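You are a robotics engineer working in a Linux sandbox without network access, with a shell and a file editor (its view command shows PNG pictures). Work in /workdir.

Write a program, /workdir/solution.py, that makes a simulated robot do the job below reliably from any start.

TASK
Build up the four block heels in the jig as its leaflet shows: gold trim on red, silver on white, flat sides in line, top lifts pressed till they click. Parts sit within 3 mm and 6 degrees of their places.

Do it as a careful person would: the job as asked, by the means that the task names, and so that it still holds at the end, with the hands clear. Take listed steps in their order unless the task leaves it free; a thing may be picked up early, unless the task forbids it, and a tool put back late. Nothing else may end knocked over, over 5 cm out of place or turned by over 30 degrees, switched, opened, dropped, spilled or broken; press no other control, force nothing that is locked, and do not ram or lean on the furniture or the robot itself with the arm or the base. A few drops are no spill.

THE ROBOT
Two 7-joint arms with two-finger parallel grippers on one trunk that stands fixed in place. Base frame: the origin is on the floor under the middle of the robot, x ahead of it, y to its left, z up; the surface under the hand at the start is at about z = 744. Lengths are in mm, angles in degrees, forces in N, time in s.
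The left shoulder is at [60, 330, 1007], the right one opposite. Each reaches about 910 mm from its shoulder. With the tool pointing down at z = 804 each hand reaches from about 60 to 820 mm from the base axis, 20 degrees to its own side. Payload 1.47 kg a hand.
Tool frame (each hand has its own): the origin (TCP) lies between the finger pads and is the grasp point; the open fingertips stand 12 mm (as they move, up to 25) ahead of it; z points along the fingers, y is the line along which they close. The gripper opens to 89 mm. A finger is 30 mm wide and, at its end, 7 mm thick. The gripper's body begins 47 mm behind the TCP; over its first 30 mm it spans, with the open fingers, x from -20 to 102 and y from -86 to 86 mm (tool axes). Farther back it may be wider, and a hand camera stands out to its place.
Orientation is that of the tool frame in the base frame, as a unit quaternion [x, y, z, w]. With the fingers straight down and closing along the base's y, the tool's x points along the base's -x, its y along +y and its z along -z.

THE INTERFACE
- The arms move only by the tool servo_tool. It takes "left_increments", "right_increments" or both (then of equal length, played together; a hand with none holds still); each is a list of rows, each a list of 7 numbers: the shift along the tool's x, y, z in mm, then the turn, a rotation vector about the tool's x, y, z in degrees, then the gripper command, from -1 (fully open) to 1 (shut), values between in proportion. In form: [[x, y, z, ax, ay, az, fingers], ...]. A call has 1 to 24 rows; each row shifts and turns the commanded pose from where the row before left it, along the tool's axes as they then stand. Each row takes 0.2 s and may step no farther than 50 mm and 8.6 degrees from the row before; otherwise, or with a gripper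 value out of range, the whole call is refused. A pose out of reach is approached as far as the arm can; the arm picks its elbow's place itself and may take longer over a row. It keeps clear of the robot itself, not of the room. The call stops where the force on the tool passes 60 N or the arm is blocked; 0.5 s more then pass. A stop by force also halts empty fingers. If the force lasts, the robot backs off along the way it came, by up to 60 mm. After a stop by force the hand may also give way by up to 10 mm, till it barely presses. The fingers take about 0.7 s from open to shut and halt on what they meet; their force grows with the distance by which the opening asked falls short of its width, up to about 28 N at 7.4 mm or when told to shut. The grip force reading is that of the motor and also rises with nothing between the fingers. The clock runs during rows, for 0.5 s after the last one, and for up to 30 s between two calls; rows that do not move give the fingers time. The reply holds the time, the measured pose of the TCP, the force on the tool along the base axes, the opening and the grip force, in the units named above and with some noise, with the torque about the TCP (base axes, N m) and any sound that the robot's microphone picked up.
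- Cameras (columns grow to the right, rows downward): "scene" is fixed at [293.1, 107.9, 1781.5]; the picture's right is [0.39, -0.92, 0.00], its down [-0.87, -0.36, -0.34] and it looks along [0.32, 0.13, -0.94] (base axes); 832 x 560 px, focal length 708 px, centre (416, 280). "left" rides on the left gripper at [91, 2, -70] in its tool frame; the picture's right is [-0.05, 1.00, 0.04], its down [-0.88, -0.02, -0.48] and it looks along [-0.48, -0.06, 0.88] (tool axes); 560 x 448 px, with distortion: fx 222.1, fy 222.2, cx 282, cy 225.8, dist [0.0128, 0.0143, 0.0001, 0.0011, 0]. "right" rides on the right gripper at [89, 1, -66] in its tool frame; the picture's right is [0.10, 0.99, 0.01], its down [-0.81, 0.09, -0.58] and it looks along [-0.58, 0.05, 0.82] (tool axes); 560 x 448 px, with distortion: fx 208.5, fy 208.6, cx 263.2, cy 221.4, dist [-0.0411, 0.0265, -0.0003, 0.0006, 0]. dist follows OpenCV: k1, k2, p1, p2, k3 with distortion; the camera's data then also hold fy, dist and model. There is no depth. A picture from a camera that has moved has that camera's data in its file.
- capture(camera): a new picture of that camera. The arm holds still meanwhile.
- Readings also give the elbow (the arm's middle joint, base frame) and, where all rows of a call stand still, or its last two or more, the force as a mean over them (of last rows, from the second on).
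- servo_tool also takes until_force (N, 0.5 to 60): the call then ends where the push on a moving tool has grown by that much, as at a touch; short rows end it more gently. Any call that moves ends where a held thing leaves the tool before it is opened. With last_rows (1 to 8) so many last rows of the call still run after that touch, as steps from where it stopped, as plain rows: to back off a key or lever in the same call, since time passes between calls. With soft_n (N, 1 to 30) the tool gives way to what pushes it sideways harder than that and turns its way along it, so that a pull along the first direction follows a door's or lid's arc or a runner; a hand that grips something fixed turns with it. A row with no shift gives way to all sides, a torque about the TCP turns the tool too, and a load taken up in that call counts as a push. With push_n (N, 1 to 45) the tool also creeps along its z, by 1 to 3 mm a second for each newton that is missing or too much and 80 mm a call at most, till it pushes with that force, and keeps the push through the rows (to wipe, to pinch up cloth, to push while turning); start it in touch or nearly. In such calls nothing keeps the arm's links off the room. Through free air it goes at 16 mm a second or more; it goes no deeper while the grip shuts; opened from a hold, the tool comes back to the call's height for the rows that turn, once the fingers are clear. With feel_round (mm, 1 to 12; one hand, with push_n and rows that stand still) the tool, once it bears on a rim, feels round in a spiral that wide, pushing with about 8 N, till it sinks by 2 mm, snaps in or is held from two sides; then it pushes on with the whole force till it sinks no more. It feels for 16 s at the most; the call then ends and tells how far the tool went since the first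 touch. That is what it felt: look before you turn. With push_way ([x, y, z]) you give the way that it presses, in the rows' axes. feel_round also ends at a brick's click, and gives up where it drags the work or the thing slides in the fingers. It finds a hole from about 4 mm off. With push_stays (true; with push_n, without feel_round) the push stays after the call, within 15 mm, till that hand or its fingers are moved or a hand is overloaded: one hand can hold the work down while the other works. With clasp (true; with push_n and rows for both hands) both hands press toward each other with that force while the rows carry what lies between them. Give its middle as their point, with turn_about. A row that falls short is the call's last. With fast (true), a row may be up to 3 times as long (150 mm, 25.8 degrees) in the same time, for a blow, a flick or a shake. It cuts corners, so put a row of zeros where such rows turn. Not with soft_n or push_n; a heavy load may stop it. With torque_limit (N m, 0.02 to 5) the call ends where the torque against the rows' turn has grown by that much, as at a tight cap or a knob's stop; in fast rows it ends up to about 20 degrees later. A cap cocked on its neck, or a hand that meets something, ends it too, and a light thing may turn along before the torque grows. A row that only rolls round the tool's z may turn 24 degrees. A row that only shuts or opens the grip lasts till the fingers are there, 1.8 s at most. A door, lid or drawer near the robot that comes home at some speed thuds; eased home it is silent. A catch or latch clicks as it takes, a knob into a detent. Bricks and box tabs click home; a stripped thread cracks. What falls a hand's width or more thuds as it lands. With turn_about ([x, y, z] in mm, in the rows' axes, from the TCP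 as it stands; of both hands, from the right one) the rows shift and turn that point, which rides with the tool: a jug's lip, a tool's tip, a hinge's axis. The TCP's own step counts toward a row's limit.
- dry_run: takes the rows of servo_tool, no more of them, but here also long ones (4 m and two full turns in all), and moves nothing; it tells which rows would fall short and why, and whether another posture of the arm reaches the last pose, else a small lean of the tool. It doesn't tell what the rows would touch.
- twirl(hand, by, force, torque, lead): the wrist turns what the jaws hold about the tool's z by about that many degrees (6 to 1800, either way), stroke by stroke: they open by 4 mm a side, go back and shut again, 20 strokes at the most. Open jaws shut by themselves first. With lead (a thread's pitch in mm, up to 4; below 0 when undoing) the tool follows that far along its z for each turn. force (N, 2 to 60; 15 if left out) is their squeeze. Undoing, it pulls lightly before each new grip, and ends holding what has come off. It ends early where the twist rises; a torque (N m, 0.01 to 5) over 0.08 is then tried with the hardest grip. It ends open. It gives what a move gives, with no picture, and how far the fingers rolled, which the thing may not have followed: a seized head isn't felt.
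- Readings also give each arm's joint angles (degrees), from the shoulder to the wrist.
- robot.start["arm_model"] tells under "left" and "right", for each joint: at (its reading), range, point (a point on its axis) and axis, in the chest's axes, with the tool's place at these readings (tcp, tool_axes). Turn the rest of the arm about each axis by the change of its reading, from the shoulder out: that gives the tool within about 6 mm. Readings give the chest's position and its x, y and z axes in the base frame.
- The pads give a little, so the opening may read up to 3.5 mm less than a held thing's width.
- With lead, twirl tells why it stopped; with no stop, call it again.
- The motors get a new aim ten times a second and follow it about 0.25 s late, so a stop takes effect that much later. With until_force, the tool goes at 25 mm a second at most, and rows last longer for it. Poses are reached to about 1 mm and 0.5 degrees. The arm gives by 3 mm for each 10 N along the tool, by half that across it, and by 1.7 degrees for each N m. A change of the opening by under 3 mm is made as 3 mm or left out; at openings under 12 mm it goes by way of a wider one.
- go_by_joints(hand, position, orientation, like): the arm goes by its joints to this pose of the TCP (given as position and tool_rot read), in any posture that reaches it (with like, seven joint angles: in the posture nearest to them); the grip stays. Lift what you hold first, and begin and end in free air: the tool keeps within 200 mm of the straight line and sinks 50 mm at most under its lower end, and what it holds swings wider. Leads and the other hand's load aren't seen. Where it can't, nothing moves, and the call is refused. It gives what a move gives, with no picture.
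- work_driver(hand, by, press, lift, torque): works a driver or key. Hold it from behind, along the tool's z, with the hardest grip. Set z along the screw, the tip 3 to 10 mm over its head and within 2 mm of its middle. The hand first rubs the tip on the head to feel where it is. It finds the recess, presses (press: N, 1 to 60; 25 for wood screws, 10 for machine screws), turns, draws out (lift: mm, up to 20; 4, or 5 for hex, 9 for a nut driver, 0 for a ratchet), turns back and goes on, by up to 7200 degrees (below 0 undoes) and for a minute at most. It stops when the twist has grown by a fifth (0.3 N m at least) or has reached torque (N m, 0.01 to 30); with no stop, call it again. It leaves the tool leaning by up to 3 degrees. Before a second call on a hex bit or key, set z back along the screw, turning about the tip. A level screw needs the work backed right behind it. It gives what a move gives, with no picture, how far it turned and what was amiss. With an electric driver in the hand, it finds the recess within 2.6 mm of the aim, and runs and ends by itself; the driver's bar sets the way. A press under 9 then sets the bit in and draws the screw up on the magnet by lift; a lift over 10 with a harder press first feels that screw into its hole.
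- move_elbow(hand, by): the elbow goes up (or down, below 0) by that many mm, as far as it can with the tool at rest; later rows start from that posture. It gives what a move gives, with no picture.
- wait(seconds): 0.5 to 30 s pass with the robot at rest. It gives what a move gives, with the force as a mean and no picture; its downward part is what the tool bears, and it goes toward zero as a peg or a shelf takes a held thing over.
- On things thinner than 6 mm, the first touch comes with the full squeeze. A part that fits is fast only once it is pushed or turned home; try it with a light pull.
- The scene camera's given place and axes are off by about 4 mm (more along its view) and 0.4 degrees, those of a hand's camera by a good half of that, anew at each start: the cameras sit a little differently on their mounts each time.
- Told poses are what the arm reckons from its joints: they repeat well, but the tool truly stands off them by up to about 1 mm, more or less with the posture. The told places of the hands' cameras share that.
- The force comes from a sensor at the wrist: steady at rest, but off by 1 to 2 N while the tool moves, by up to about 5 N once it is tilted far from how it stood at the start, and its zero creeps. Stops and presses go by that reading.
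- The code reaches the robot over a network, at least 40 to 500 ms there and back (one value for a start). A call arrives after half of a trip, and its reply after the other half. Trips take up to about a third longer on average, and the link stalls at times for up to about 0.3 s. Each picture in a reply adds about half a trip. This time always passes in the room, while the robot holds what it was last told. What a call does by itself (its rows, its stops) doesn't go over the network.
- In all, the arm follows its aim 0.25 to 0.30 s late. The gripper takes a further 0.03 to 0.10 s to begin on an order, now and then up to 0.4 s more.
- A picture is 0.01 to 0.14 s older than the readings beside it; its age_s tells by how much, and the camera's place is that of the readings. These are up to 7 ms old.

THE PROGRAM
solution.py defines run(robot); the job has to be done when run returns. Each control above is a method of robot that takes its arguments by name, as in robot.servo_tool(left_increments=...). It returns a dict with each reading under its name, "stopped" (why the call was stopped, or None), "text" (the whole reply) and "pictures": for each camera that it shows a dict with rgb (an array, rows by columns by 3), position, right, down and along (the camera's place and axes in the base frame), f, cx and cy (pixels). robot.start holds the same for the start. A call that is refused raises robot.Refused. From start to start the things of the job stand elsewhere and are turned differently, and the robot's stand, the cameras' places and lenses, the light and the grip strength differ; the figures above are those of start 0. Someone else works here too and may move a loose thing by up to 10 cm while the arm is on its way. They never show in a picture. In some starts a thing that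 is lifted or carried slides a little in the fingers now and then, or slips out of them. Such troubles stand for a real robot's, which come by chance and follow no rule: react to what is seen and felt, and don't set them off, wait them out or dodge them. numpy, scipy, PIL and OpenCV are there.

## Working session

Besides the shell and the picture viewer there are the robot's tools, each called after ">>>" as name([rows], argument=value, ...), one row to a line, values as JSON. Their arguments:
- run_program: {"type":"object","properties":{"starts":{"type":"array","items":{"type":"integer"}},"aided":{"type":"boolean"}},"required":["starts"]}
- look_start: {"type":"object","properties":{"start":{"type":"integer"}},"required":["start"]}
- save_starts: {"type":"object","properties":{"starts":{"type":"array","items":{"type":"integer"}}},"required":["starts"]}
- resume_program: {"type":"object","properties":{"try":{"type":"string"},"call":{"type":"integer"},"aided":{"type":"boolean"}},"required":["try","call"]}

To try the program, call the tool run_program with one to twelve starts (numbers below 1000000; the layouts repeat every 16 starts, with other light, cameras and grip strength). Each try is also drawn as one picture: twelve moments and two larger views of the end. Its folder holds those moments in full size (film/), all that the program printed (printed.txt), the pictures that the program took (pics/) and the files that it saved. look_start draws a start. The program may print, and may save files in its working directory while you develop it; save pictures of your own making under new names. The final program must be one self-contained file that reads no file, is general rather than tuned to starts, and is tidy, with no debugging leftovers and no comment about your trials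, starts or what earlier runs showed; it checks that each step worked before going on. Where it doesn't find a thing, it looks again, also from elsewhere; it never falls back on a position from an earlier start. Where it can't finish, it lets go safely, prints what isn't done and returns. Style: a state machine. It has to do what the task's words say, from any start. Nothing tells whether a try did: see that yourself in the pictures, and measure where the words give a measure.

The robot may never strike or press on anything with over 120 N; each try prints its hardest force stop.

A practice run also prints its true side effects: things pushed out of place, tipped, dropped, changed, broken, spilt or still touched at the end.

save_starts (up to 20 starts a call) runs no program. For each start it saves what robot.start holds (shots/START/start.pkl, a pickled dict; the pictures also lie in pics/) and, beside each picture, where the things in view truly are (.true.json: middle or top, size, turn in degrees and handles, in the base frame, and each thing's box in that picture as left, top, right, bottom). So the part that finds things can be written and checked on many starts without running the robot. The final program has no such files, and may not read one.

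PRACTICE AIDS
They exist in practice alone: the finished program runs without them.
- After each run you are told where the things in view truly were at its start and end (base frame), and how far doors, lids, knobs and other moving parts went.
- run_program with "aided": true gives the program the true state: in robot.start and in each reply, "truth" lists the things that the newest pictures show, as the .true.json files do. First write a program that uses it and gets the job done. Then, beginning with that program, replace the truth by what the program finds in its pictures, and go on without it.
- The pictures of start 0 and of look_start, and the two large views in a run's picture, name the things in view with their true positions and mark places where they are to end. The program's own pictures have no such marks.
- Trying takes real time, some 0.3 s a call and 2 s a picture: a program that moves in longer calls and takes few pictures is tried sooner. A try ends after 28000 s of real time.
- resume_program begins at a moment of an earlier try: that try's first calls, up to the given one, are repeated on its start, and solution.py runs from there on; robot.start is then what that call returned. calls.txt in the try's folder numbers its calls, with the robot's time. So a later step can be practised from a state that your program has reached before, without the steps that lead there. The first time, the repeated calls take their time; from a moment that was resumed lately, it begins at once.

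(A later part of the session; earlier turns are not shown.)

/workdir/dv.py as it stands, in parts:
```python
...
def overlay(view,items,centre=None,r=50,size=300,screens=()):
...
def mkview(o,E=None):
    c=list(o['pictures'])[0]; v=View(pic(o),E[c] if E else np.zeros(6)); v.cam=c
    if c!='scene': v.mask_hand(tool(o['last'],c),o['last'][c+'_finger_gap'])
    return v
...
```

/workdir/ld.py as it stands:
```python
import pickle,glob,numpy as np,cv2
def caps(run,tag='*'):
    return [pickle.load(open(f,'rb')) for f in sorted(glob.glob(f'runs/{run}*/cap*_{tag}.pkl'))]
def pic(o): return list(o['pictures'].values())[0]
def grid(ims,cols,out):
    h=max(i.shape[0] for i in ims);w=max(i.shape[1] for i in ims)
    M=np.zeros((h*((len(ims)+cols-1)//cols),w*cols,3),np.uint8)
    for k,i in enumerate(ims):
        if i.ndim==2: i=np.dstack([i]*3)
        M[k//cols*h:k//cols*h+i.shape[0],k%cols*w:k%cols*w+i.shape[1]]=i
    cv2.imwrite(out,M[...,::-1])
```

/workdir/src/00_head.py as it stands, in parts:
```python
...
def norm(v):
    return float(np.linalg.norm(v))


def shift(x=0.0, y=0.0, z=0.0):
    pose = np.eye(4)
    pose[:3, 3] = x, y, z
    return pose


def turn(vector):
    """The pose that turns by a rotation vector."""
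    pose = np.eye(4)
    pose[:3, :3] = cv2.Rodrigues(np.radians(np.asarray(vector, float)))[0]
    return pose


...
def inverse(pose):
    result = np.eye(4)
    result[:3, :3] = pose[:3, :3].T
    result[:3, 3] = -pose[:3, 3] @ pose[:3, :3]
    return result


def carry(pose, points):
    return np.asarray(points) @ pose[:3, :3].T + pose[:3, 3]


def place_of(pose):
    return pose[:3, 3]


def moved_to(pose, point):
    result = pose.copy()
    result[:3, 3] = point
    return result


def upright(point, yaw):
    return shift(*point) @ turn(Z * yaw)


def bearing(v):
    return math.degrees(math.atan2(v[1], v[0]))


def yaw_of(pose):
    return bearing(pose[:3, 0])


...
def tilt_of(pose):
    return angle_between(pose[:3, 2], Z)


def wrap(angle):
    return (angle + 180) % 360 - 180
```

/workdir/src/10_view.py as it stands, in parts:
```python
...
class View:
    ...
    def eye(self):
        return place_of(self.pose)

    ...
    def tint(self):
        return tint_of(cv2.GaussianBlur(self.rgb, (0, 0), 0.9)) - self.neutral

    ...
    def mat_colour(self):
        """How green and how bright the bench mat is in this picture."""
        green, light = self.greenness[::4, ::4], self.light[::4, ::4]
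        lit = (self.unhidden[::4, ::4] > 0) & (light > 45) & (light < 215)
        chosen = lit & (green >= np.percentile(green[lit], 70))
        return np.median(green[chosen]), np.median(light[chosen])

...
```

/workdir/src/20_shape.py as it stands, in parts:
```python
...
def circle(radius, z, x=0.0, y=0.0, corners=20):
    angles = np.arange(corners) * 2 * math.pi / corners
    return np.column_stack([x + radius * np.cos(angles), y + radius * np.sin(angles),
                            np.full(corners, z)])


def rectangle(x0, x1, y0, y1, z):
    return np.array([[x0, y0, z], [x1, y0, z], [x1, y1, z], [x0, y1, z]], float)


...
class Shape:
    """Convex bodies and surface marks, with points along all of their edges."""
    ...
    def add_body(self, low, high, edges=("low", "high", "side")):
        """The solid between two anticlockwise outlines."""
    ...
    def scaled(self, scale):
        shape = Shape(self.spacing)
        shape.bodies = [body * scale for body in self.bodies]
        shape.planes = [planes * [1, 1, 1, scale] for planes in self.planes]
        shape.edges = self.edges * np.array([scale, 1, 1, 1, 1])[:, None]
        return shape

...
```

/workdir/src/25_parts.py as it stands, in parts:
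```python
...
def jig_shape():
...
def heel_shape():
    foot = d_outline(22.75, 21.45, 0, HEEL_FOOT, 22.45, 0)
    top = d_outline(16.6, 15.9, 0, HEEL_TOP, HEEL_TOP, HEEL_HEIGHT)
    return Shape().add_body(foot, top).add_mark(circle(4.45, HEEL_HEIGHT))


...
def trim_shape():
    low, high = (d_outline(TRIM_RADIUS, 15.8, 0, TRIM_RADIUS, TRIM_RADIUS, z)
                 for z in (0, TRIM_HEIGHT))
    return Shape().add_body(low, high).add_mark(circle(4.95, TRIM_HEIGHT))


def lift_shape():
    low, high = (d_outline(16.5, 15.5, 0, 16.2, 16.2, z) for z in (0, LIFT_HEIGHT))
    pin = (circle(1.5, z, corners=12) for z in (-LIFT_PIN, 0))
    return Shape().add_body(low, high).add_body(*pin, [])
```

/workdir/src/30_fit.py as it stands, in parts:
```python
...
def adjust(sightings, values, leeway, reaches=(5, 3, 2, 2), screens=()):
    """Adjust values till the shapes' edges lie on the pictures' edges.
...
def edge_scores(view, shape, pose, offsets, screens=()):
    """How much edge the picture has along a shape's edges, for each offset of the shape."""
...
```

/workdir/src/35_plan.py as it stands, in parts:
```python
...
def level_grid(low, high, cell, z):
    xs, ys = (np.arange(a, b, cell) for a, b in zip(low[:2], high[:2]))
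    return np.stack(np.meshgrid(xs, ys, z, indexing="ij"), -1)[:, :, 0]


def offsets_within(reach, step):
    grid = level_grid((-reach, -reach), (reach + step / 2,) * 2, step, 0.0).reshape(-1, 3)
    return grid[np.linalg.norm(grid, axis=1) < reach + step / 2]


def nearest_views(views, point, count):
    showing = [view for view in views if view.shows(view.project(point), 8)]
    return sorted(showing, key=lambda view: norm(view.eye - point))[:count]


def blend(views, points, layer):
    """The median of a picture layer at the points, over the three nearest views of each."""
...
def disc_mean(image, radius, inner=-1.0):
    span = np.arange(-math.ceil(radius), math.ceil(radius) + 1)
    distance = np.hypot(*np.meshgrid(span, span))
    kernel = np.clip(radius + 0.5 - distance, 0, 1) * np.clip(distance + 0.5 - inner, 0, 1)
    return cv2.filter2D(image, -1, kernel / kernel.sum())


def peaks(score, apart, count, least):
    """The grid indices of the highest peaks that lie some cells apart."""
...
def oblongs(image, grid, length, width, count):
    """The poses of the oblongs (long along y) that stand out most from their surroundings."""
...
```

```bash
cd /workdir && cat >> src/30_fit.py <<'EOF'


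def refit(views, shape, pose, leeway, reaches=(4, 3, 2, 2), screens=(), axes=np.eye(4)):
    """A shape's pose fitted to pictures, and the share of its edges that matched.

    leeway holds three shifts and three turns, along and about the given axes.
    """
    frame = moved_to(axes, place_of(pose))

    def posed(values):
        return frame @ shift(*values[:3]) @ turn(values[3:]) @ inverse(frame) @ pose

    values, shares = adjust(lambda trial: [(view, shape, posed(trial)) for view in views],
                            np.zeros(6), leeway, reaches, screens)
    shares = shares[np.isfinite(shares)]
    return posed(values), float(shares.mean()) if len(shares) else 0.0


def search(views, shape, poses, offsets, screens=()):
    """The poses, each at its best offset and with its score, the best first."""
    found = []
    for pose in poses:
        scores = np.mean([edge_scores(view, shape, pose, offsets, screens) for view in views], 0)
        found.append((scores.max(), shift(*offsets[scores.argmax()]) @ pose))
    return sorted(found, key=lambda item: -item[0])
EOF
cat > t.py <<'EOF'
from dv import *
LOW,HIGH=np.array([200,-600]),np.array([990,900])
J0={0:[597.38,265.77,757.07,2.32,1],1:[590.85,229.92,758.72,1.85,1.08],2:[627.21,124.74,748.57,7.8,1.1],3:[606.48,78.01,756.84,3.96,1.07],4:[591.53,11.3,752.76,.69,1.1],5:[624.02,16.38,752.35,-1.79,.99],6:[573.86,31.48,746.91,2.59,1],7:[602.67,-16.75,750.44,2.92,1.08]}
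S=jig_shape(); out={}
for s in range(8):
    E={'left':np.zeros(6),'right':np.zeros(6)}
    V=[mkview(o,E) for o in caps(f'011_start{s}','sv')]
    tr=pickle.load(open(f'runs/011_start{s}/start.pkl','rb'))['truth']; T=tr[0]['foot_top_z'][0]
    t0=time.time()
    def sight(p):
        E['left'][:]=p[5:11];E['right'][:]=p[11:]
        sh=S.scaled(p[4]); return [(v,sh,upright(p[:3],p[3])) for v in V]
    p,sh=adjust(sight,J0[s]+[0]*12,[5,5,5,1,.02]+[1.5,1.5,2,.2,.2,.2]*2,(5,4,3,2,2))
    print(s,T,round(p[2]-11.9*p[4],1),round(tr[0]['size'][0]/318.7,3),round(p[4],3),p,sh,round(time.time()-t0,1)); out[s]=p
    sc=p[4]; lev=p[2]-11.9*sc
    for name,shape,h,rest in (('heel',heel_shape(),44,np.eye(4)),('trim',trim_shape(),7.9,np.eye(4)),('lift',lift_shape(),7.9,shift(0,0,9.5*sc)@turn(-Y*36.5)),('lift',lift_shape(),7.9,shift(0,0,17.6*sc))):
        t0=time.time(); shape=shape.scaled(sc); top=carry(rest,Z*h*sc)
        g=level_grid(LOW,HIGH,2,lev+top[2])
        L=blend(V,g,lambda v:np.log((v.light+8)/v.mat_colour[1]))
        sco=disc_mean(L,6.5,3.5)-disc_mean(L,1.6) if name!='lift' else disc_mean(L,16,11)-disc_mean(L,6)
        res=[]; t1=time.time()
        for at in peaks(sco,12,16,0.1):
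            vs=nearest_views(V,g[at],3)
            if len(vs)<2: continue
            f=search(vs,shape,[upright(g[at],y)@shift(*-top)@rest for y in range(0,360,15)],offsets_within(4,1.3))
            P,share=max((refit(vs,shape,q,[3,3,.5,.1,.1,10],(3,2,2)) for _,q in f[:3]),key=lambda r:r[1])
            m=[t for t in tr if (name+' ' in t['name']+' ' and 'tube' not in t['name']) and norm((place_of(P)-t['centre'])[:2])<10]
            e=f"*{norm((place_of(P)-m[0]['centre'])[:2]):.0f},{wrap(yaw_of(P)-90-m[0]['yaw']):.0f}" if m else ''
            if m or share>.55: res.append(f"{sco[at]:.2f}/{f[0][0]:.2f}/{share:.2f}{e}")
            else: res.append('.')
        print('  ',name,f'{t1-t0:.1f}s {time.time()-t1:.1f}s',*res)
pickle.dump(out,open('dev/cal011.pkl','wb'))
EOF
python3 t.py
```

```text
0 744.0 746.1 1.001 1.001 [598.57 265.17 758.01   2.28   1.    -0.42  -0.57  -1.47   0.06   0.09   0.06   0.89   0.5    1.77  -0.21   0.11   0.02] [0.86 0.94 0.86 0.85 0.7  0.75  nan 0.98 0.69 0.14] 0.1
   heel 0.4s 0.6s . . . 0.90/0.55/0.89*1,1 0.86/0.54/0.87*1,-1 . . . . .
   trim 0.3s 0.7s . . . . . . 0.87/0.52/0.75*1,-1 . . . . 0.77/0.47/0.77*0,-0 . . .
   lift 0.3s 0.6s . . . . . . . 1.03/0.28/0.56 . . . . . .
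   lift 0.3s 0.6s . . 0.84/0.32/0.52*4,5 . . 0.81/0.30/0.58*5,-4 . . . . 0.73/0.36/0.57 . . .
1 746.0 747.2 1.079 1.082 [587.39 231.48 760.09   1.56   1.08   0.7    2.82   0.61  -0.2   -0.26   0.25  -0.11   1.02   0.81  -0.01  -0.02  -0.04] [0.91 0.9  0.85 0.85 0.67 0.83 1.   0.8  0.78 0.84] 0.1
   heel 0.4s 0.5s 1.54/0.47/0.94*1,1 1.44/0.51/0.86*1,1 . . . . . .
   trim 0.3s 0.6s . . 1.27/0.57/0.89*1,0 . 1.01/0.57/0.98*1,-0 . 0.95/0.56/0.88*1,0 . 0.87/0.50/0.75*1,0 .
   lift 0.3s 0.6s . . . . . . . . . . . . .
   lift 0.3s 0.4s . . . . . . . .
2 731.0 734.3 1.098 1.1 [627.17 125.71 747.41   7.9    1.1    0.63   2.41   2.35   0.31  -0.16  -0.15  -1.89  -1.1   -2.17  -0.19  -0.3    0.36] [0.9  0.92 0.9  0.9  0.87 0.87 0.63 0.9  0.99 0.89] 0.1
   heel 0.4s 0.7s 1.40/0.51/0.86*1,1 . 1.25/0.52/0.85*1,-0 . . . 0.80/0.55/0.91*1,1 . 0.73/0.60/0.96*1,0 .
   trim 0.3s 0.7s 1.53/0.63/0.90*1,-1 . . 1.16/0.52/0.86*1,0 1.16/0.56/0.86*1,-1 . . . . . 1.05/0.48/0.83*1,1 . . .
   lift 0.3s 0.6s . . . . . . . . . . . .
   lift 0.3s 0.6s . . . . . . . . . . . . .
3 744.0 745.5 1.067 1.068 [603.23  80.62 758.24   3.74   1.07  -0.54   2.51  -1.1   -0.22  -0.12   0.14  -2.26  -0.73   2.14   0.02   0.35   0.06] [0.91 0.89 0.76 0.75  nan  nan 0.91 0.91 0.83 0.7 ] 0.1
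   heel 0.4s 0.6s 1.57/0.47/0.90*0,1 . 1.22/0.49/0.85*0,-0 . . . . . .
   trim 0.3s 0.6s 1.37/0.53/0.82*1,0 . 1.17/0.54/0.90*1,-0 . 1.00/0.49/0.95*1,-0 . . . . 0.81/0.54/0.89*1,-0 .
   lift 0.3s 0.5s . . . . . . . . . . .
   lift 0.3s 0.4s . . . . . . . 0.77/0.27/0.49*6,5 . .
4 738.0 738.7 1.104 1.104 [588.55  12.41 751.79   0.89   1.1   -0.68   4.05   2.14   0.08  -0.     0.1   -0.13   0.89  -0.6   -0.21  -0.16  -0.12] [0.87 0.92 0.87 0.85 0.91 0.79 0.98 0.96 0.97 0.95] 0.1
   heel 0.4s 0.7s 1.26/0.59/0.87*1,-2 1.13/0.51/0.91*1,-1 . . . . . . . .
   trim 0.3s 0.7s . 1.06/0.58/0.81*1,-0 . . 1.00/0.59/0.86*1,0 . . 0.93/0.60/0.81*1,1 . . . . . .
   lift 0.3s 0.7s . . . . . . . . . . . . . . .
   lift 0.3s 0.6s . . . 0.86/0.35/0.48*5,0 0.83/0.26/0.47*5,1 . . . . 0.76/0.24/0.57*7,0 . . . .
5 737.0 739.4 0.988 0.988 [624.96  17.98 751.15  -1.87   0.99  -2.91   3.52  -0.09  -0.06  -0.14  -0.08  -0.81  -0.39   0.63   0.16  -0.03   0.12] [0.91 0.9  0.86 0.83 0.83 0.65 0.98 0.83 0.93 0.86] 0.1
   heel 0.4s 0.5s 1.37/0.53/0.90*1,-1 1.17/0.54/0.87*1,-0 . . . . . .
   trim 0.3s 0.7s . 1.07/0.58/0.86*1,1 . . . 0.99/0.58/0.81*1,1 . . . . . . . . .
   lift 0.3s 0.7s . . . . . . . . . . . . . . . .
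   lift 0.3s 0.6s . . . . . . . . . . . . .
6 734.0 736.4 0.998 0.997 [572.29  29.2  748.28   2.67   1.     2.41  -0.08   2.06   0.08  -0.06  -0.02   1.19   1.25  -1.67  -0.19   0.05  -0.02] [0.9  0.92 0.96 0.84  nan 0.6  0.94 0.89 0.89 0.68] 0.1
   heel 0.4s 0.9s 1.35/0.56/0.89*1,-1 . . . . 0.95/0.55/0.95*1,1 . . . . . . . .
   trim 0.3s 0.7s . . . . . . . 0.99/0.53/0.88*1,-0 . . . . . . .
   lift 0.3s 0.7s . . . . . 0.93/0.49/0.86*1,-1 0.93/0.51/0.94 . 0.87/0.53/0.97*1,-0 . . 0.80/0.39/0.91*1,-1 . .
   lift 0.3s 0.6s . . . . . . . . . . . . . . .
7 733.0 738.1 1.073 1.074 [601.24 -18.14 750.93   2.84   1.07   0.82   3.68   0.32   0.2    0.19   0.04   0.85   1.62   1.29   0.07  -0.07   0.05] [0.93 0.94 0.85 0.76 1.    nan 0.95 0.91 0.94 0.97] 0.1
   heel 0.4s 0.6s . 1.37/0.48/0.94*1,-1 1.12/0.53/0.93*1,-1 . . . . . . .
   trim 0.3s 0.8s . . . . . . . . . . . . 1.04/0.49/0.87*1,-0 . . .
   lift 0.3s 0.8s . . . . . . . . . . . . . . . .
   lift 0.3s 0.7s . . . . . . . . . . . . 1.01/0.26/0.67 . .
```

```bash
cd /workdir && cat > t.py <<'EOF'
from dv import *
S=jig_shape()
E={'left':np.zeros(6),'right':np.zeros(6)}
far=[mkview(o,E) for o in caps(f'011_start0','sv')]; near=[mkview(o,E) for o in caps(f'007_start0','jig')]
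for v in far+near: v.f0=v.focal.copy()
print([(v.cam[0],round(v.eye[2]-756),round(180-tilt_of(v.tool))) for v in near])
for V in (far,near,far+near):
  for fl in (1e-6,0.01):
    def sight(p):
        E['left'][:]=p[5:11];E['right'][:]=p[11:17]
        for v in V: v.focal=v.f0*(1+p[17+(v.cam=='right')])
        sh=S.scaled(p[4]); return [(v,sh,upright(p[:3],p[3])) for v in V]
    p,sh=adjust(sight,[597.38,265.77,757.07,2.32,1]+[0]*14,[5,5,15,1,.02]+[1.5,1.5,2,.2,.2,.2]*2+[fl]*2,(5,4,3,2,2))
    print(p[:17],p[17:]*100,np.nanmean(sh))
EOF
python3 t.py
```

```text
[('l', 168, 0), ('l', 167, 0), ('l', 200, 30), ('l', 168, 0), ('l', 168, 0), ('l', 168, 0), ('l', 167, 0), ('l', 201, 30), ('l', 167, 0), ('l', 168, 0), ('l', 280, 25)]
[598.58 265.16 758.07   2.28   1.    -0.42  -0.58  -1.54   0.06   0.09   0.06   0.91   0.51   1.71  -0.21   0.11   0.02] [-0.  0.] 0.7500825805796517
[598.57 265.12 757.97   2.27   1.    -0.42  -0.56  -0.9    0.07   0.1    0.06   0.83   0.54   1.07  -0.21   0.11   0.02] [-0.16  0.27] 0.7473345879051421
[598.52 265.52 755.77   2.3    1.    -0.6   -0.54   1.     0.06   0.08   0.01   0.     0.     0.     0.     0.     0.  ] [0. 0.] 0.8862612
[598.52 265.52 755.75   2.3    1.    -0.6   -0.57   0.87   0.05   0.08   0.01   0.     0.     0.     0.     0.     0.  ] [0.08 0.  ] 0.88641256
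[598.52 265.52 755.81   2.3    1.    -0.69  -0.43   0.89   0.09   0.1    0.02   0.4    0.12   3.51  -0.21   0.15   0.04] [-0.  0.] 0.8237549997866154
[598.52 265.52 755.8    2.3    1.    -0.68  -0.43   1.06   0.09   0.1    0.02   0.3    0.19   1.84  -0.2    0.13   0.05] [-0.07  0.63] 0.8234993703663349
```

```bash
cd /workdir && cat > t.py <<'EOF'
from dv import *
LOW,HIGH=np.array([200,-600]),np.array([990,900])
cal=pickle.load(open('dev/cal011.pkl','rb'))
def ring(image,r):
    return np.sort([np.roll(image,np.round(p[:2]).astype(int),(0,1)) for p in circle(r,0,corners=12)],0)
for s in range(8):
    p=cal[s]; E={'left':p[5:11],'right':p[11:]}
    V=[mkview(o,E) for o in caps(f'011_start{s}','sv')]
    tr=pickle.load(open(f'runs/011_start{s}/start.pkl','rb'))['truth']; T=tr[0]['foot_top_z'][0]
    sc=p[4]; lev=p[2]-11.9*sc; print(s)
    for name,shape,h,rest in (('heel',heel_shape(),44,np.eye(4)),('trim',trim_shape(),7.9,np.eye(4)),('lift',lift_shape(),7.9,shift(0,0,9.5*sc)@turn(-Y*36.5)),('lift',lift_shape(),7.9,shift(0,0,17.6*sc))):
        t0=time.time(); shape=shape.scaled(sc); top=carry(rest,Z*h*sc)
        g=level_grid(LOW,HIGH,2,lev+top[2])
        L=disc_mean(blend(V,g,lambda v:np.log((v.light+8)/v.mat_colour[1])),1.5)
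        near=disc_mean(blend(V,g,lambda v:v.mat),25)>0.2
        sco=ring(L,5.5)[1]-L if name!='lift' else ring(L,14)[4]-np.maximum(ring(L,4)[-1],L)
        sco=sco*near
        res=[]; t1=time.time()
        for at in peaks(sco,12,24,0.1):
            vs=nearest_views(V,g[at],3)
            if len(vs)<2: continue
            f=search(vs,shape,[upright(g[at],y)@shift(*-top)@rest for y in range(0,360,15)],offsets_within(4 if name!='lift' else 9,1.3))
            P,share=max((refit(vs,shape,q,[3,3,.5,.1,.1,10],(3,2,2)) for _,q in f[:3]),key=lambda r:r[1])
            fs=search(vs,shape,[P],np.zeros((1,3)))[0][0]
            m=[t for t in tr if (name+' ' in t['name']+' ' and 'tube' not in t['name']) and norm((place_of(P)-t['centre'])[:2])<10]
            e=f"*{norm((place_of(P)-m[0]['centre'])[:2]):.0f},{wrap(yaw_of(P)-90-m[0]['yaw']):.0f}" if m else ''
            if m or share>.55: res.append(f"{sco[at]:.2f}/{fs:.2f}/{share:.2f}{e}".replace('0.','.'))
            else: res.append('.')
        print('  ',name,*res)
EOF
time python3 t.py | sed 's/ \. \././g; s/\. \. /../g'
```

```text
0
   heel.88/.55/.89*1,1 .85/.54/.87*1,-1... .48/.57/.85*1,-1 .46/.58/.74*1,-2.... .38/.27/.62
   trim.. .89/.52/.75*1,-1.76/.48/.77*0,-0 .60/.20/.61 .60/.53/.87*1,0. .51/.54/.90*0,2......
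   lift.83/.55/.95*1,-0 .80/.50/.95*1,-1. .51/.50/.95.........
   lift..80/.30/.58*5,-4 .79/.32/.48*5,5.......39/.46/.89*1,1.. .
1
   heel 1.57/.54/.94*1,1 1.46/.52/.86*1,1.80/.51/.83*1,0 .78/.59/.92*1,-1....... .
   trim. 1.28/.59/.89*1,0 .98/.64/.88*1,0 .92/.59/.98*1,-0 .89/.51/.74*1,1 .83/.27/.55.....44/.12/.60.
   lift........ .90/.55/.97. .69/.52/.96*1,-0.
   lift.......... .63/.24/.49*6,7 .
2
   heel 1.41/.54/.88*1,1 1.28/.57/.85*1,-0.82/.62/.91*1,1 .72/.65/.96*1,0........
   trim 1.51/.65/.90*1,-1 1.12/.55/.86*1,0 1.12/.59/.86*1,-1 . 1.02/.52/.83*1,1 .91/.25/.60........
   lift .80/.47/.89*2,-1.77/.45/.90 .67/.29/.62. .47/.56/1.00*1,0........
   lift .91/.29/.62.78/.26/.63*5,-3.. .52/.26/.50*6,-15.......
3
   heel 1.53/.55/.90*1,1 . 1.19/.50/.86*0,-0 .79/.64/.93*1,-1 .66/.58/.80*0,-0....... .
   trim . 1.31/.55/.82*1,0 1.20/.58/.90*1,-0.92/.56/.95*1,-0.81/.57/.89*1,-0...47/.18/.58... .
   lift.84/.54/.95*1,-1..71/.49/.95..... .52/.31/.57*3,91 .50/.25/.57 .
   lift.... .84/.26/.49*6,5... .52/.19/.42*5,-11.47/.20/.60
4
   heel 1.29/.57/.87*1,-1 1.15/.55/.93*1,-1 .73/.59/.95*1,-1.. .55/.57/.91*1,-1......
   trim 1.05/.57/.81*1,-0.97/.59/.86*1,0 .96/.61/.81*1,1 .75/.59/.91*1,-1......
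   lift..87/.59/.99*0,-0. .78/.61/1.00*2,0.74/.57/.96.67/.49/.93*2,-1......
   lift............
5
   heel 1.37/.55/.90*1,-1 1.12/.56/.86*1,-0..62/.62/.91*0,1..48/.63/.91*1,-0.... .
   trim 1.02/.60/.86*1,1 .95/.59/.81*1,1. .86/.66/.98*0,0.74/.54/.74*0,0...... .
   lift .77/.52/.94*1,-1 .72/.56/.92*1,-1 .66/.59/1.00*1,-1 .65/.56/1.00... .
   lift .76/.28/.48*5,4 .69/.24/.45*3,-12 .60/.32/.55*3,-9 .57/.27/.57..
6
   heel 1.37/.58/.89*1,-1 .97/.56/.95*1,1. .64/.57/.91*1,1.... .44/.54/.83*1,-1.....
   trim. .95/.59/.88*1,-0 .90/.49/.86*1,0..73/.55/.87*1,-0 .71/.58/.85*0,0..54/.23/.55.47/.11/.57....
   lift .91/.49/.86*1,-1 .85/.54/.94 .83/.59/.97*1,-0 .79/.45/.91*1,0........39/.21/.56..
   lift .87/.26/.36*2,103.80/.29/.55*5,10 .80/.21/.46*6,13.........37/.23/.63 .
7
   heel . 1.38/.52/.94*1,-1 1.15/.54/.93*1,-1 .65/.58/.85*1,0 .61/.52/.86*1,-1....... .
   trim 1.02/.53/.87*1,-0. .95/.58/.90*0,0 .94/.57/.86*1,0.. .69/.51/.91*1,0...... .
   lift .82/.56/.96 .79/.53/.96*1,-0 .78/.50/.91*2,1..50/.52/.95*1,-1... .
   lift..80/.25/.46*8,-2.69/.24/.46*8,2...50/.33/.60*7,1. .42/.29/.51*5,-2
real	1m6.877s
user	1m7.202s
sys	0m0.831s
```

```bash
cd /workdir && cat > t.py <<'EOF'
from dv import *
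cal=pickle.load(open('dev/cal011.pkl','rb'))
ims=[]
for s,ks in ((1,(1,2)),(3,(1,2))):
    p=cal[s]; E={'left':p[5:11],'right':p[11:]}
    V=[mkview(o,E) for o in caps(f'011_start{s}','sv')]
    tr=pickle.load(open(f'runs/011_start{s}/start.pkl','rb'))['truth']
    sc=p[4]; lev=p[2]-11.9*sc; S=lift_shape().scaled(sc)
    for k in ks:
        t=[t for t in tr if 'lift' in t['name']][k]; print(t)
        P=upright([*t['centre'][:2],lev+9.5*sc],t['yaw']+90)@turn(-Y*36.5)
        vs=nearest_views(V,place_of(P),4)
        P,sh=refit(vs[:3],S,P,[2,2,.5,.1,.1,3],(2,2)); print(sh,search(vs[:3],S,[P],np.zeros((1,3)))[0][0])
        for v in (vs+vs)[:4]: ims+=[overlay(v,[],place_of(P),30,200),overlay(v,[(S,P)],place_of(P),30,200)]
grid(ims,8,'v/a.png')
EOF
python3 t.py
```

```text
{'name': 'top lift', 'centre': [585.0, 443.0, 755.0], 'size': [36.0, 36.0, 21.0], 'yaw': -149.0, 'tilt': 36, 'foot_top_z': [736.0, 774.0]}
0.9437086582183838 0.46018812
{'name': 'top lift', 'centre': [616.0, 15.0, 755.0], 'size': [36.0, 36.0, 21.0], 'yaw': 103.0, 'tilt': 36, 'foot_top_z': [736.0, 774.0]}
0.8710938096046448 0.41397414
{'name': 'top lift', 'centre': [680.0, -311.0, 752.0], 'size': [35.0, 35.0, 21.0], 'yaw': 136.0, 'tilt': 36, 'foot_top_z': [734.0, 771.0]}
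0.9924607276916504 0.52635026
{'name': 'top lift', 'centre': [509.0, 178.0, 752.0], 'size': [35.0, 35.0, 21.0], 'yaw': 117.0, 'tilt': 36, 'foot_top_z': [733.0, 772.0]}
0.4255169928073883 0.2341656
```

View /workdir/v/a.png

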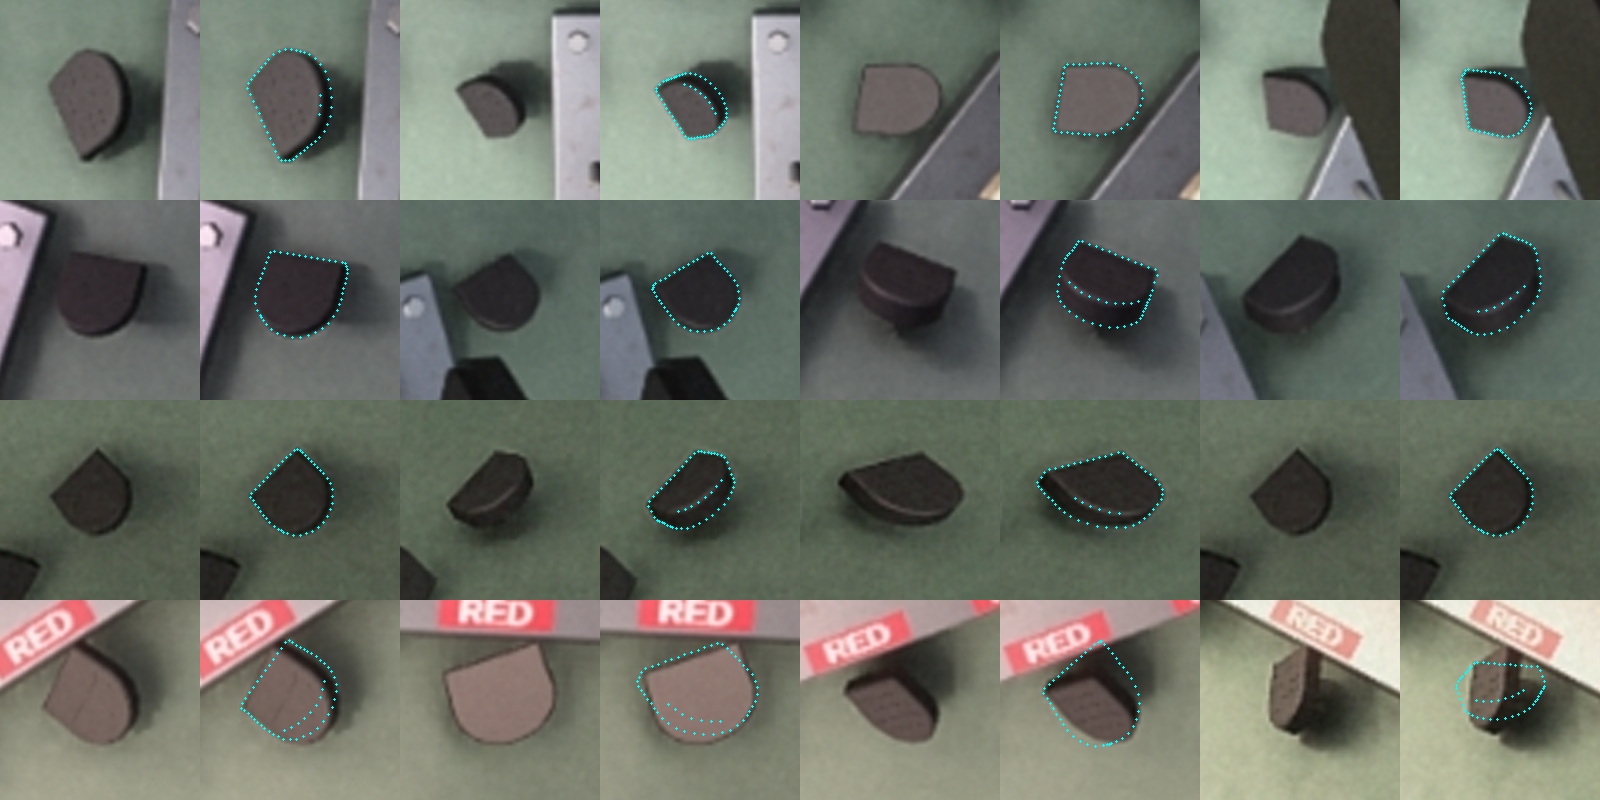

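```bash
cd /workdir && cat > t.py <<'EOF'
from dv import *
LOW,HIGH=np.array([200,-600]),np.array([990,900])
cal=pickle.load(open('dev/cal011.pkl','rb'))
def ring(image,r):
    return np.sort([np.roll(image,np.round(p[:2]).astype(int),(0,1)) for p in circle(r,0,corners=12)],0)
for s in range(8):
    p=cal[s]; E={'left':p[5:11],'right':p[11:]}
    V=[mkview(o,E) for o in caps(f'011_start{s}','sv')]
    tr=pickle.load(open(f'runs/011_start{s}/start.pkl','rb'))['truth']; T=tr[0]['foot_top_z'][0]
    sc=p[4]; lev=p[2]-11.9*sc; print(s,'tube top',[(t['foot_top_z'][1]-T)/sc for t in tr if 'tube' in t['name']][0])
    g=level_grid(LOW,HIGH,4,lev+18)
    wood=blend(V,g,lambda v:((v.blueness<-0.3)&(v.tint[...,0]<-0.15)&(v.tint[...,0]>-0.6)).astype(np.float32))
    for L in (130,215):
      for P in oblongs(wood,g,L*sc,28*sc,2):
        vs=nearest_views(V,place_of(P),4)
        def sight(q):
            S=Shape(4).add_body(*(rectangle(-q[3]/2,q[3]/2,-q[4]/2,q[4]/2,z) for z in (0,q[5])),['high']).scaled(sc); return [(v,S,upright([q[0],q[1],lev],q[2])) for v in vs]
        q,sh=adjust(sight,[*place_of(P)[:2],yaw_of(P),28.01,L+.01,19],[4,4,3,4,10,4],(8,6,4,3,2))
        Q=upright([q[0],q[1],lev],q[2]); tb=[carry(inverse(Q),t['centre'])/sc for t in tr if 'tube' in t['name']]
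        if np.mean(sh)>.7: print('   ',L,q,np.mean(sh).round(2),np.ravel([t[:2] for t in tb]).round(1) if norm(tb[0])<70 else '')
    g=level_grid(LOW,HIGH,2,lev+16*sc); shape=lift_shape().scaled(sc)
    L=disc_mean(blend(V,g,lambda v:np.log((v.light+8)/v.mat_colour[1])+0.7*np.clip(v.greenness/v.mat_colour[0],0,1)),1.5)
    near=disc_mean(blend(V,g,lambda v:v.mat),25)>0.3
    sco=(ring(L,14)[3]-np.maximum(ring(L,4)[-2],L))*near; res=[]
    for at in peaks(sco,12,14,0.1):
        vs=nearest_views(V,g[at],3)
        if len(vs)<2: continue
        rests=[shift(0,0,9.5*sc)@turn(36.5*np.cross(Z,carry(turn(Z*a),X))) for a in (180,90,-90,45,-45,0)]+[shift(0,0,17.6*sc)]
        f=search(vs,shape,[upright([*g[at][:2],lev],y)@shift(*-carry(r,Z*5)[:2])@r for y in range(0,360,15) for r in rests],offsets_within(8,1.6))
        P,share=max((refit(vs,shape,q,[3,3,.5,3,3,10],(3,2,2)) for _,q in f[:5]),key=lambda r:r[1])
        fs=search(vs,shape,[P],np.zeros((1,3)))[0][0]
        res.append(f"{sco[at]:.2f}/{fs:.2f}/{share:.2f} t{tilt_of(P):.0f} dir{bearing(-P[2,:3]):.0f}" if fs>.36 else '.')
    print('   ',*res)
EOF
time python3 t.py
```

```text
0 tube top 39.9751681677029
    130 [721.28 383.36   4.97  31.45 127.    18.85] 0.98 [ -0.2  46.8   0.1  15.7   0.4 -15.4  -0.3 -46.5]
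    130 [760.64 165.78  -3.19  25.95 136.12  17.33] 0.87 
    215 [760.26 159.3   -3.2   26.03 217.12  17.46] 0.84 
    1.39/0.55/0.96 t38 dir178 1.39/0.50/0.96 t37 dir180 . 1.07/0.49/0.93 t39 dir-178 . . 0.91/0.47/0.97 t2 dir1 . . . . 0.54/0.40/0.65 t32 dir178 . .
1 tube top 39.74125250703094
    130 [726.67 391.09   0.02  31.26 126.56  19.16] 0.99 [  0.3  46.1   0.3  14.7   0.3 -15.8   0.3 -47.2]
    130 [756.26 193.26   0.25  28.14 138.19  18.23] 0.91 
    215 [756.41 147.1    0.25  28.23 223.48  18.28] 1.0 
    215 [745.89 872.13  12.68  27.39 217.56  22.21] 0.76 
    . . . . . . . . . . . 1.48/0.56/0.99 t39 dir-180 .
2 tube top 39.10266100673005
    130 [759.91 283.48   8.13  31.34 126.57  19.29] 0.96 [ -1.5  46.6  -1.3  16.3  -1.1 -15.   -1.  -46.2]
    130 [824.33  22.59   5.36  28.12 125.06  17.47] 0.94 
    215 [819.43  76.6    5.38  27.73 223.55  17.51] 0.88 
    1.34/0.47/0.95 t37 dir-179 1.27/0.50/0.93 t39 dir179 1.09/0.51/0.96 t36 dir-180 . . . . 0.56/0.39/0.96 t1 dir-97 . . . .
3 tube top 39.33705884704398
    130 [686.29 280.57  10.25  31.29 126.48  19.08] 0.98 [ -0.3  47.1  -0.3  15.7  -0.1 -14.8  -0.1 -46.2]
    130 [781.77 -48.73   3.76  25.52 138.2   17.78] 0.93 
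    215 [778.06  -3.6    3.73  26.99 223.3   17.48] 1.0 
    . 1.33/0.55/0.98 t38 dir-180 . . 1.24/0.50/0.95 t36 dir180 . . 1.12/0.50/0.98 t35 dir180 . . . .
4 tube top 39.85481013286741
    130 [728.98 149.75 -17.88  31.63 126.83  19.23] 1.0 [  0.4  46.1   0.9  14.8   0.6 -16.7   0.1 -47.3]
    130 [680.12 681.6   10.1   25.85 136.11  13.25] 0.97 
    215 [756.21 -82.46  -2.72  25.29 223.52  17.41] 1.0 
    1.45/0.58/0.95 t38 dir179 . 1.43/0.61/0.99 t37 dir-179 1.41/0.57/0.97 t37 dir-180 1.19/0.48/0.93 t37 dir179 . . . . . . . .
5 tube top 39.46077807560702
    130 [729.77 211.12  35.24  31.56 126.76  19.14] 0.98 [  0.8  46.3   1.1  15.2   0.6 -15.4   0.8 -46.6]
    130 [768.99 748.65   6.99  28.54 131.64  19.42] 1.0 
    215 [785.45 -78.11   9.26  17.95 223.65  24.28] 0.99 
    1.42/0.53/0.95 t38 dir179 1.33/0.57/0.96 t38 dir180 1.30/0.52/0.96 t35 dir179 1.28/0.57/0.98 t36 dir-180 . . . . .
6 tube top 39.10898973243451
    130 [724.   153.51 -12.13  31.44 126.5   19.97] 0.99 [  0.   47.7   0.4  17.    0.1 -14.9   0.5 -45.5]
    130 [698.21 745.99  -1.76  29.99 131.42  16.11] 0.94 
    215 [742.12 -62.01  -8.97  25.87 223.43  18.21] 1.0 
    215 [698.02 760.11  -1.75  29.   214.5   15.51] 0.83 
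    1.53/0.49/0.88 t38 dir178 1.42/0.58/0.97 t39 dir179 1.39/0.54/0.98 t39 dir-179 1.16/0.45/0.91 t39 dir179 . . . . . . . . .
7 tube top 40.02747243240378
    130 [777.98 168.48  -5.27  29.05 126.7   19.87] 0.99 [ -0.6  47.2  -0.6  16.3  -0.5 -14.5  -0.4 -46.3]
    130 [725.33 689.58  -1.35  26.42 139.71  12.57] 0.99 
    215 [ 771.96 -109.79    6.16   29.03  223.5    25.91] 0.74 
    1.43/0.56/0.98 t38 dir-179 1.38/0.52/0.93 t39 dir179 1.38/0.50/0.90 t38 dir180 1.09/0.49/0.97 t37 dir179 . . . . .
real	0m46.398s
user	0m46.447s
sys	0m0.384s
```

```bash
cd /workdir && cat > t.py <<'EOF'
from dv import *
LOW,HIGH=np.array([200,-600]),np.array([990,900])
cal=pickle.load(open('dev/cal011.pkl','rb'))
def ring(image,r):
    return np.sort([np.roll(image,np.round(p[:2]).astype(int),(0,1)) for p in circle(r,0,corners=12)],0)
ims=[]
for s in (1,3):
    p=cal[s]; E={'left':p[5:11],'right':p[11:]}
    V=[mkview(o,E) for o in caps(f'011_start{s}','sv')]
    sc=p[4]; lev=p[2]-11.9*sc
    g=level_grid(LOW,HIGH,2,lev+16*sc); shape=lift_shape().scaled(sc)
    L=disc_mean(blend(V,g,lambda v:np.log((v.light+8)/v.mat_colour[1])+0.7*np.clip(v.greenness/v.mat_colour[0],0,1)),1.5)
    near=disc_mean(blend(V,g,lambda v:v.mat),25)>0.3
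    sco=(ring(L,14)[3]-np.maximum(ring(L,4)[-2],L))*near
    im=np.dstack([np.clip((L+1.2)*100,0,255).astype(np.uint8)]*3)
    for at in peaks(sco,12,14,0.1): cv2.circle(im,(int(at[1]),int(at[0])),14,(255,0,0),1)
    ims.append(im[::-1,::-1])
grid(ims,2,'v/a.png')
EOF
python3 t.py
```

```text
(no output)
```

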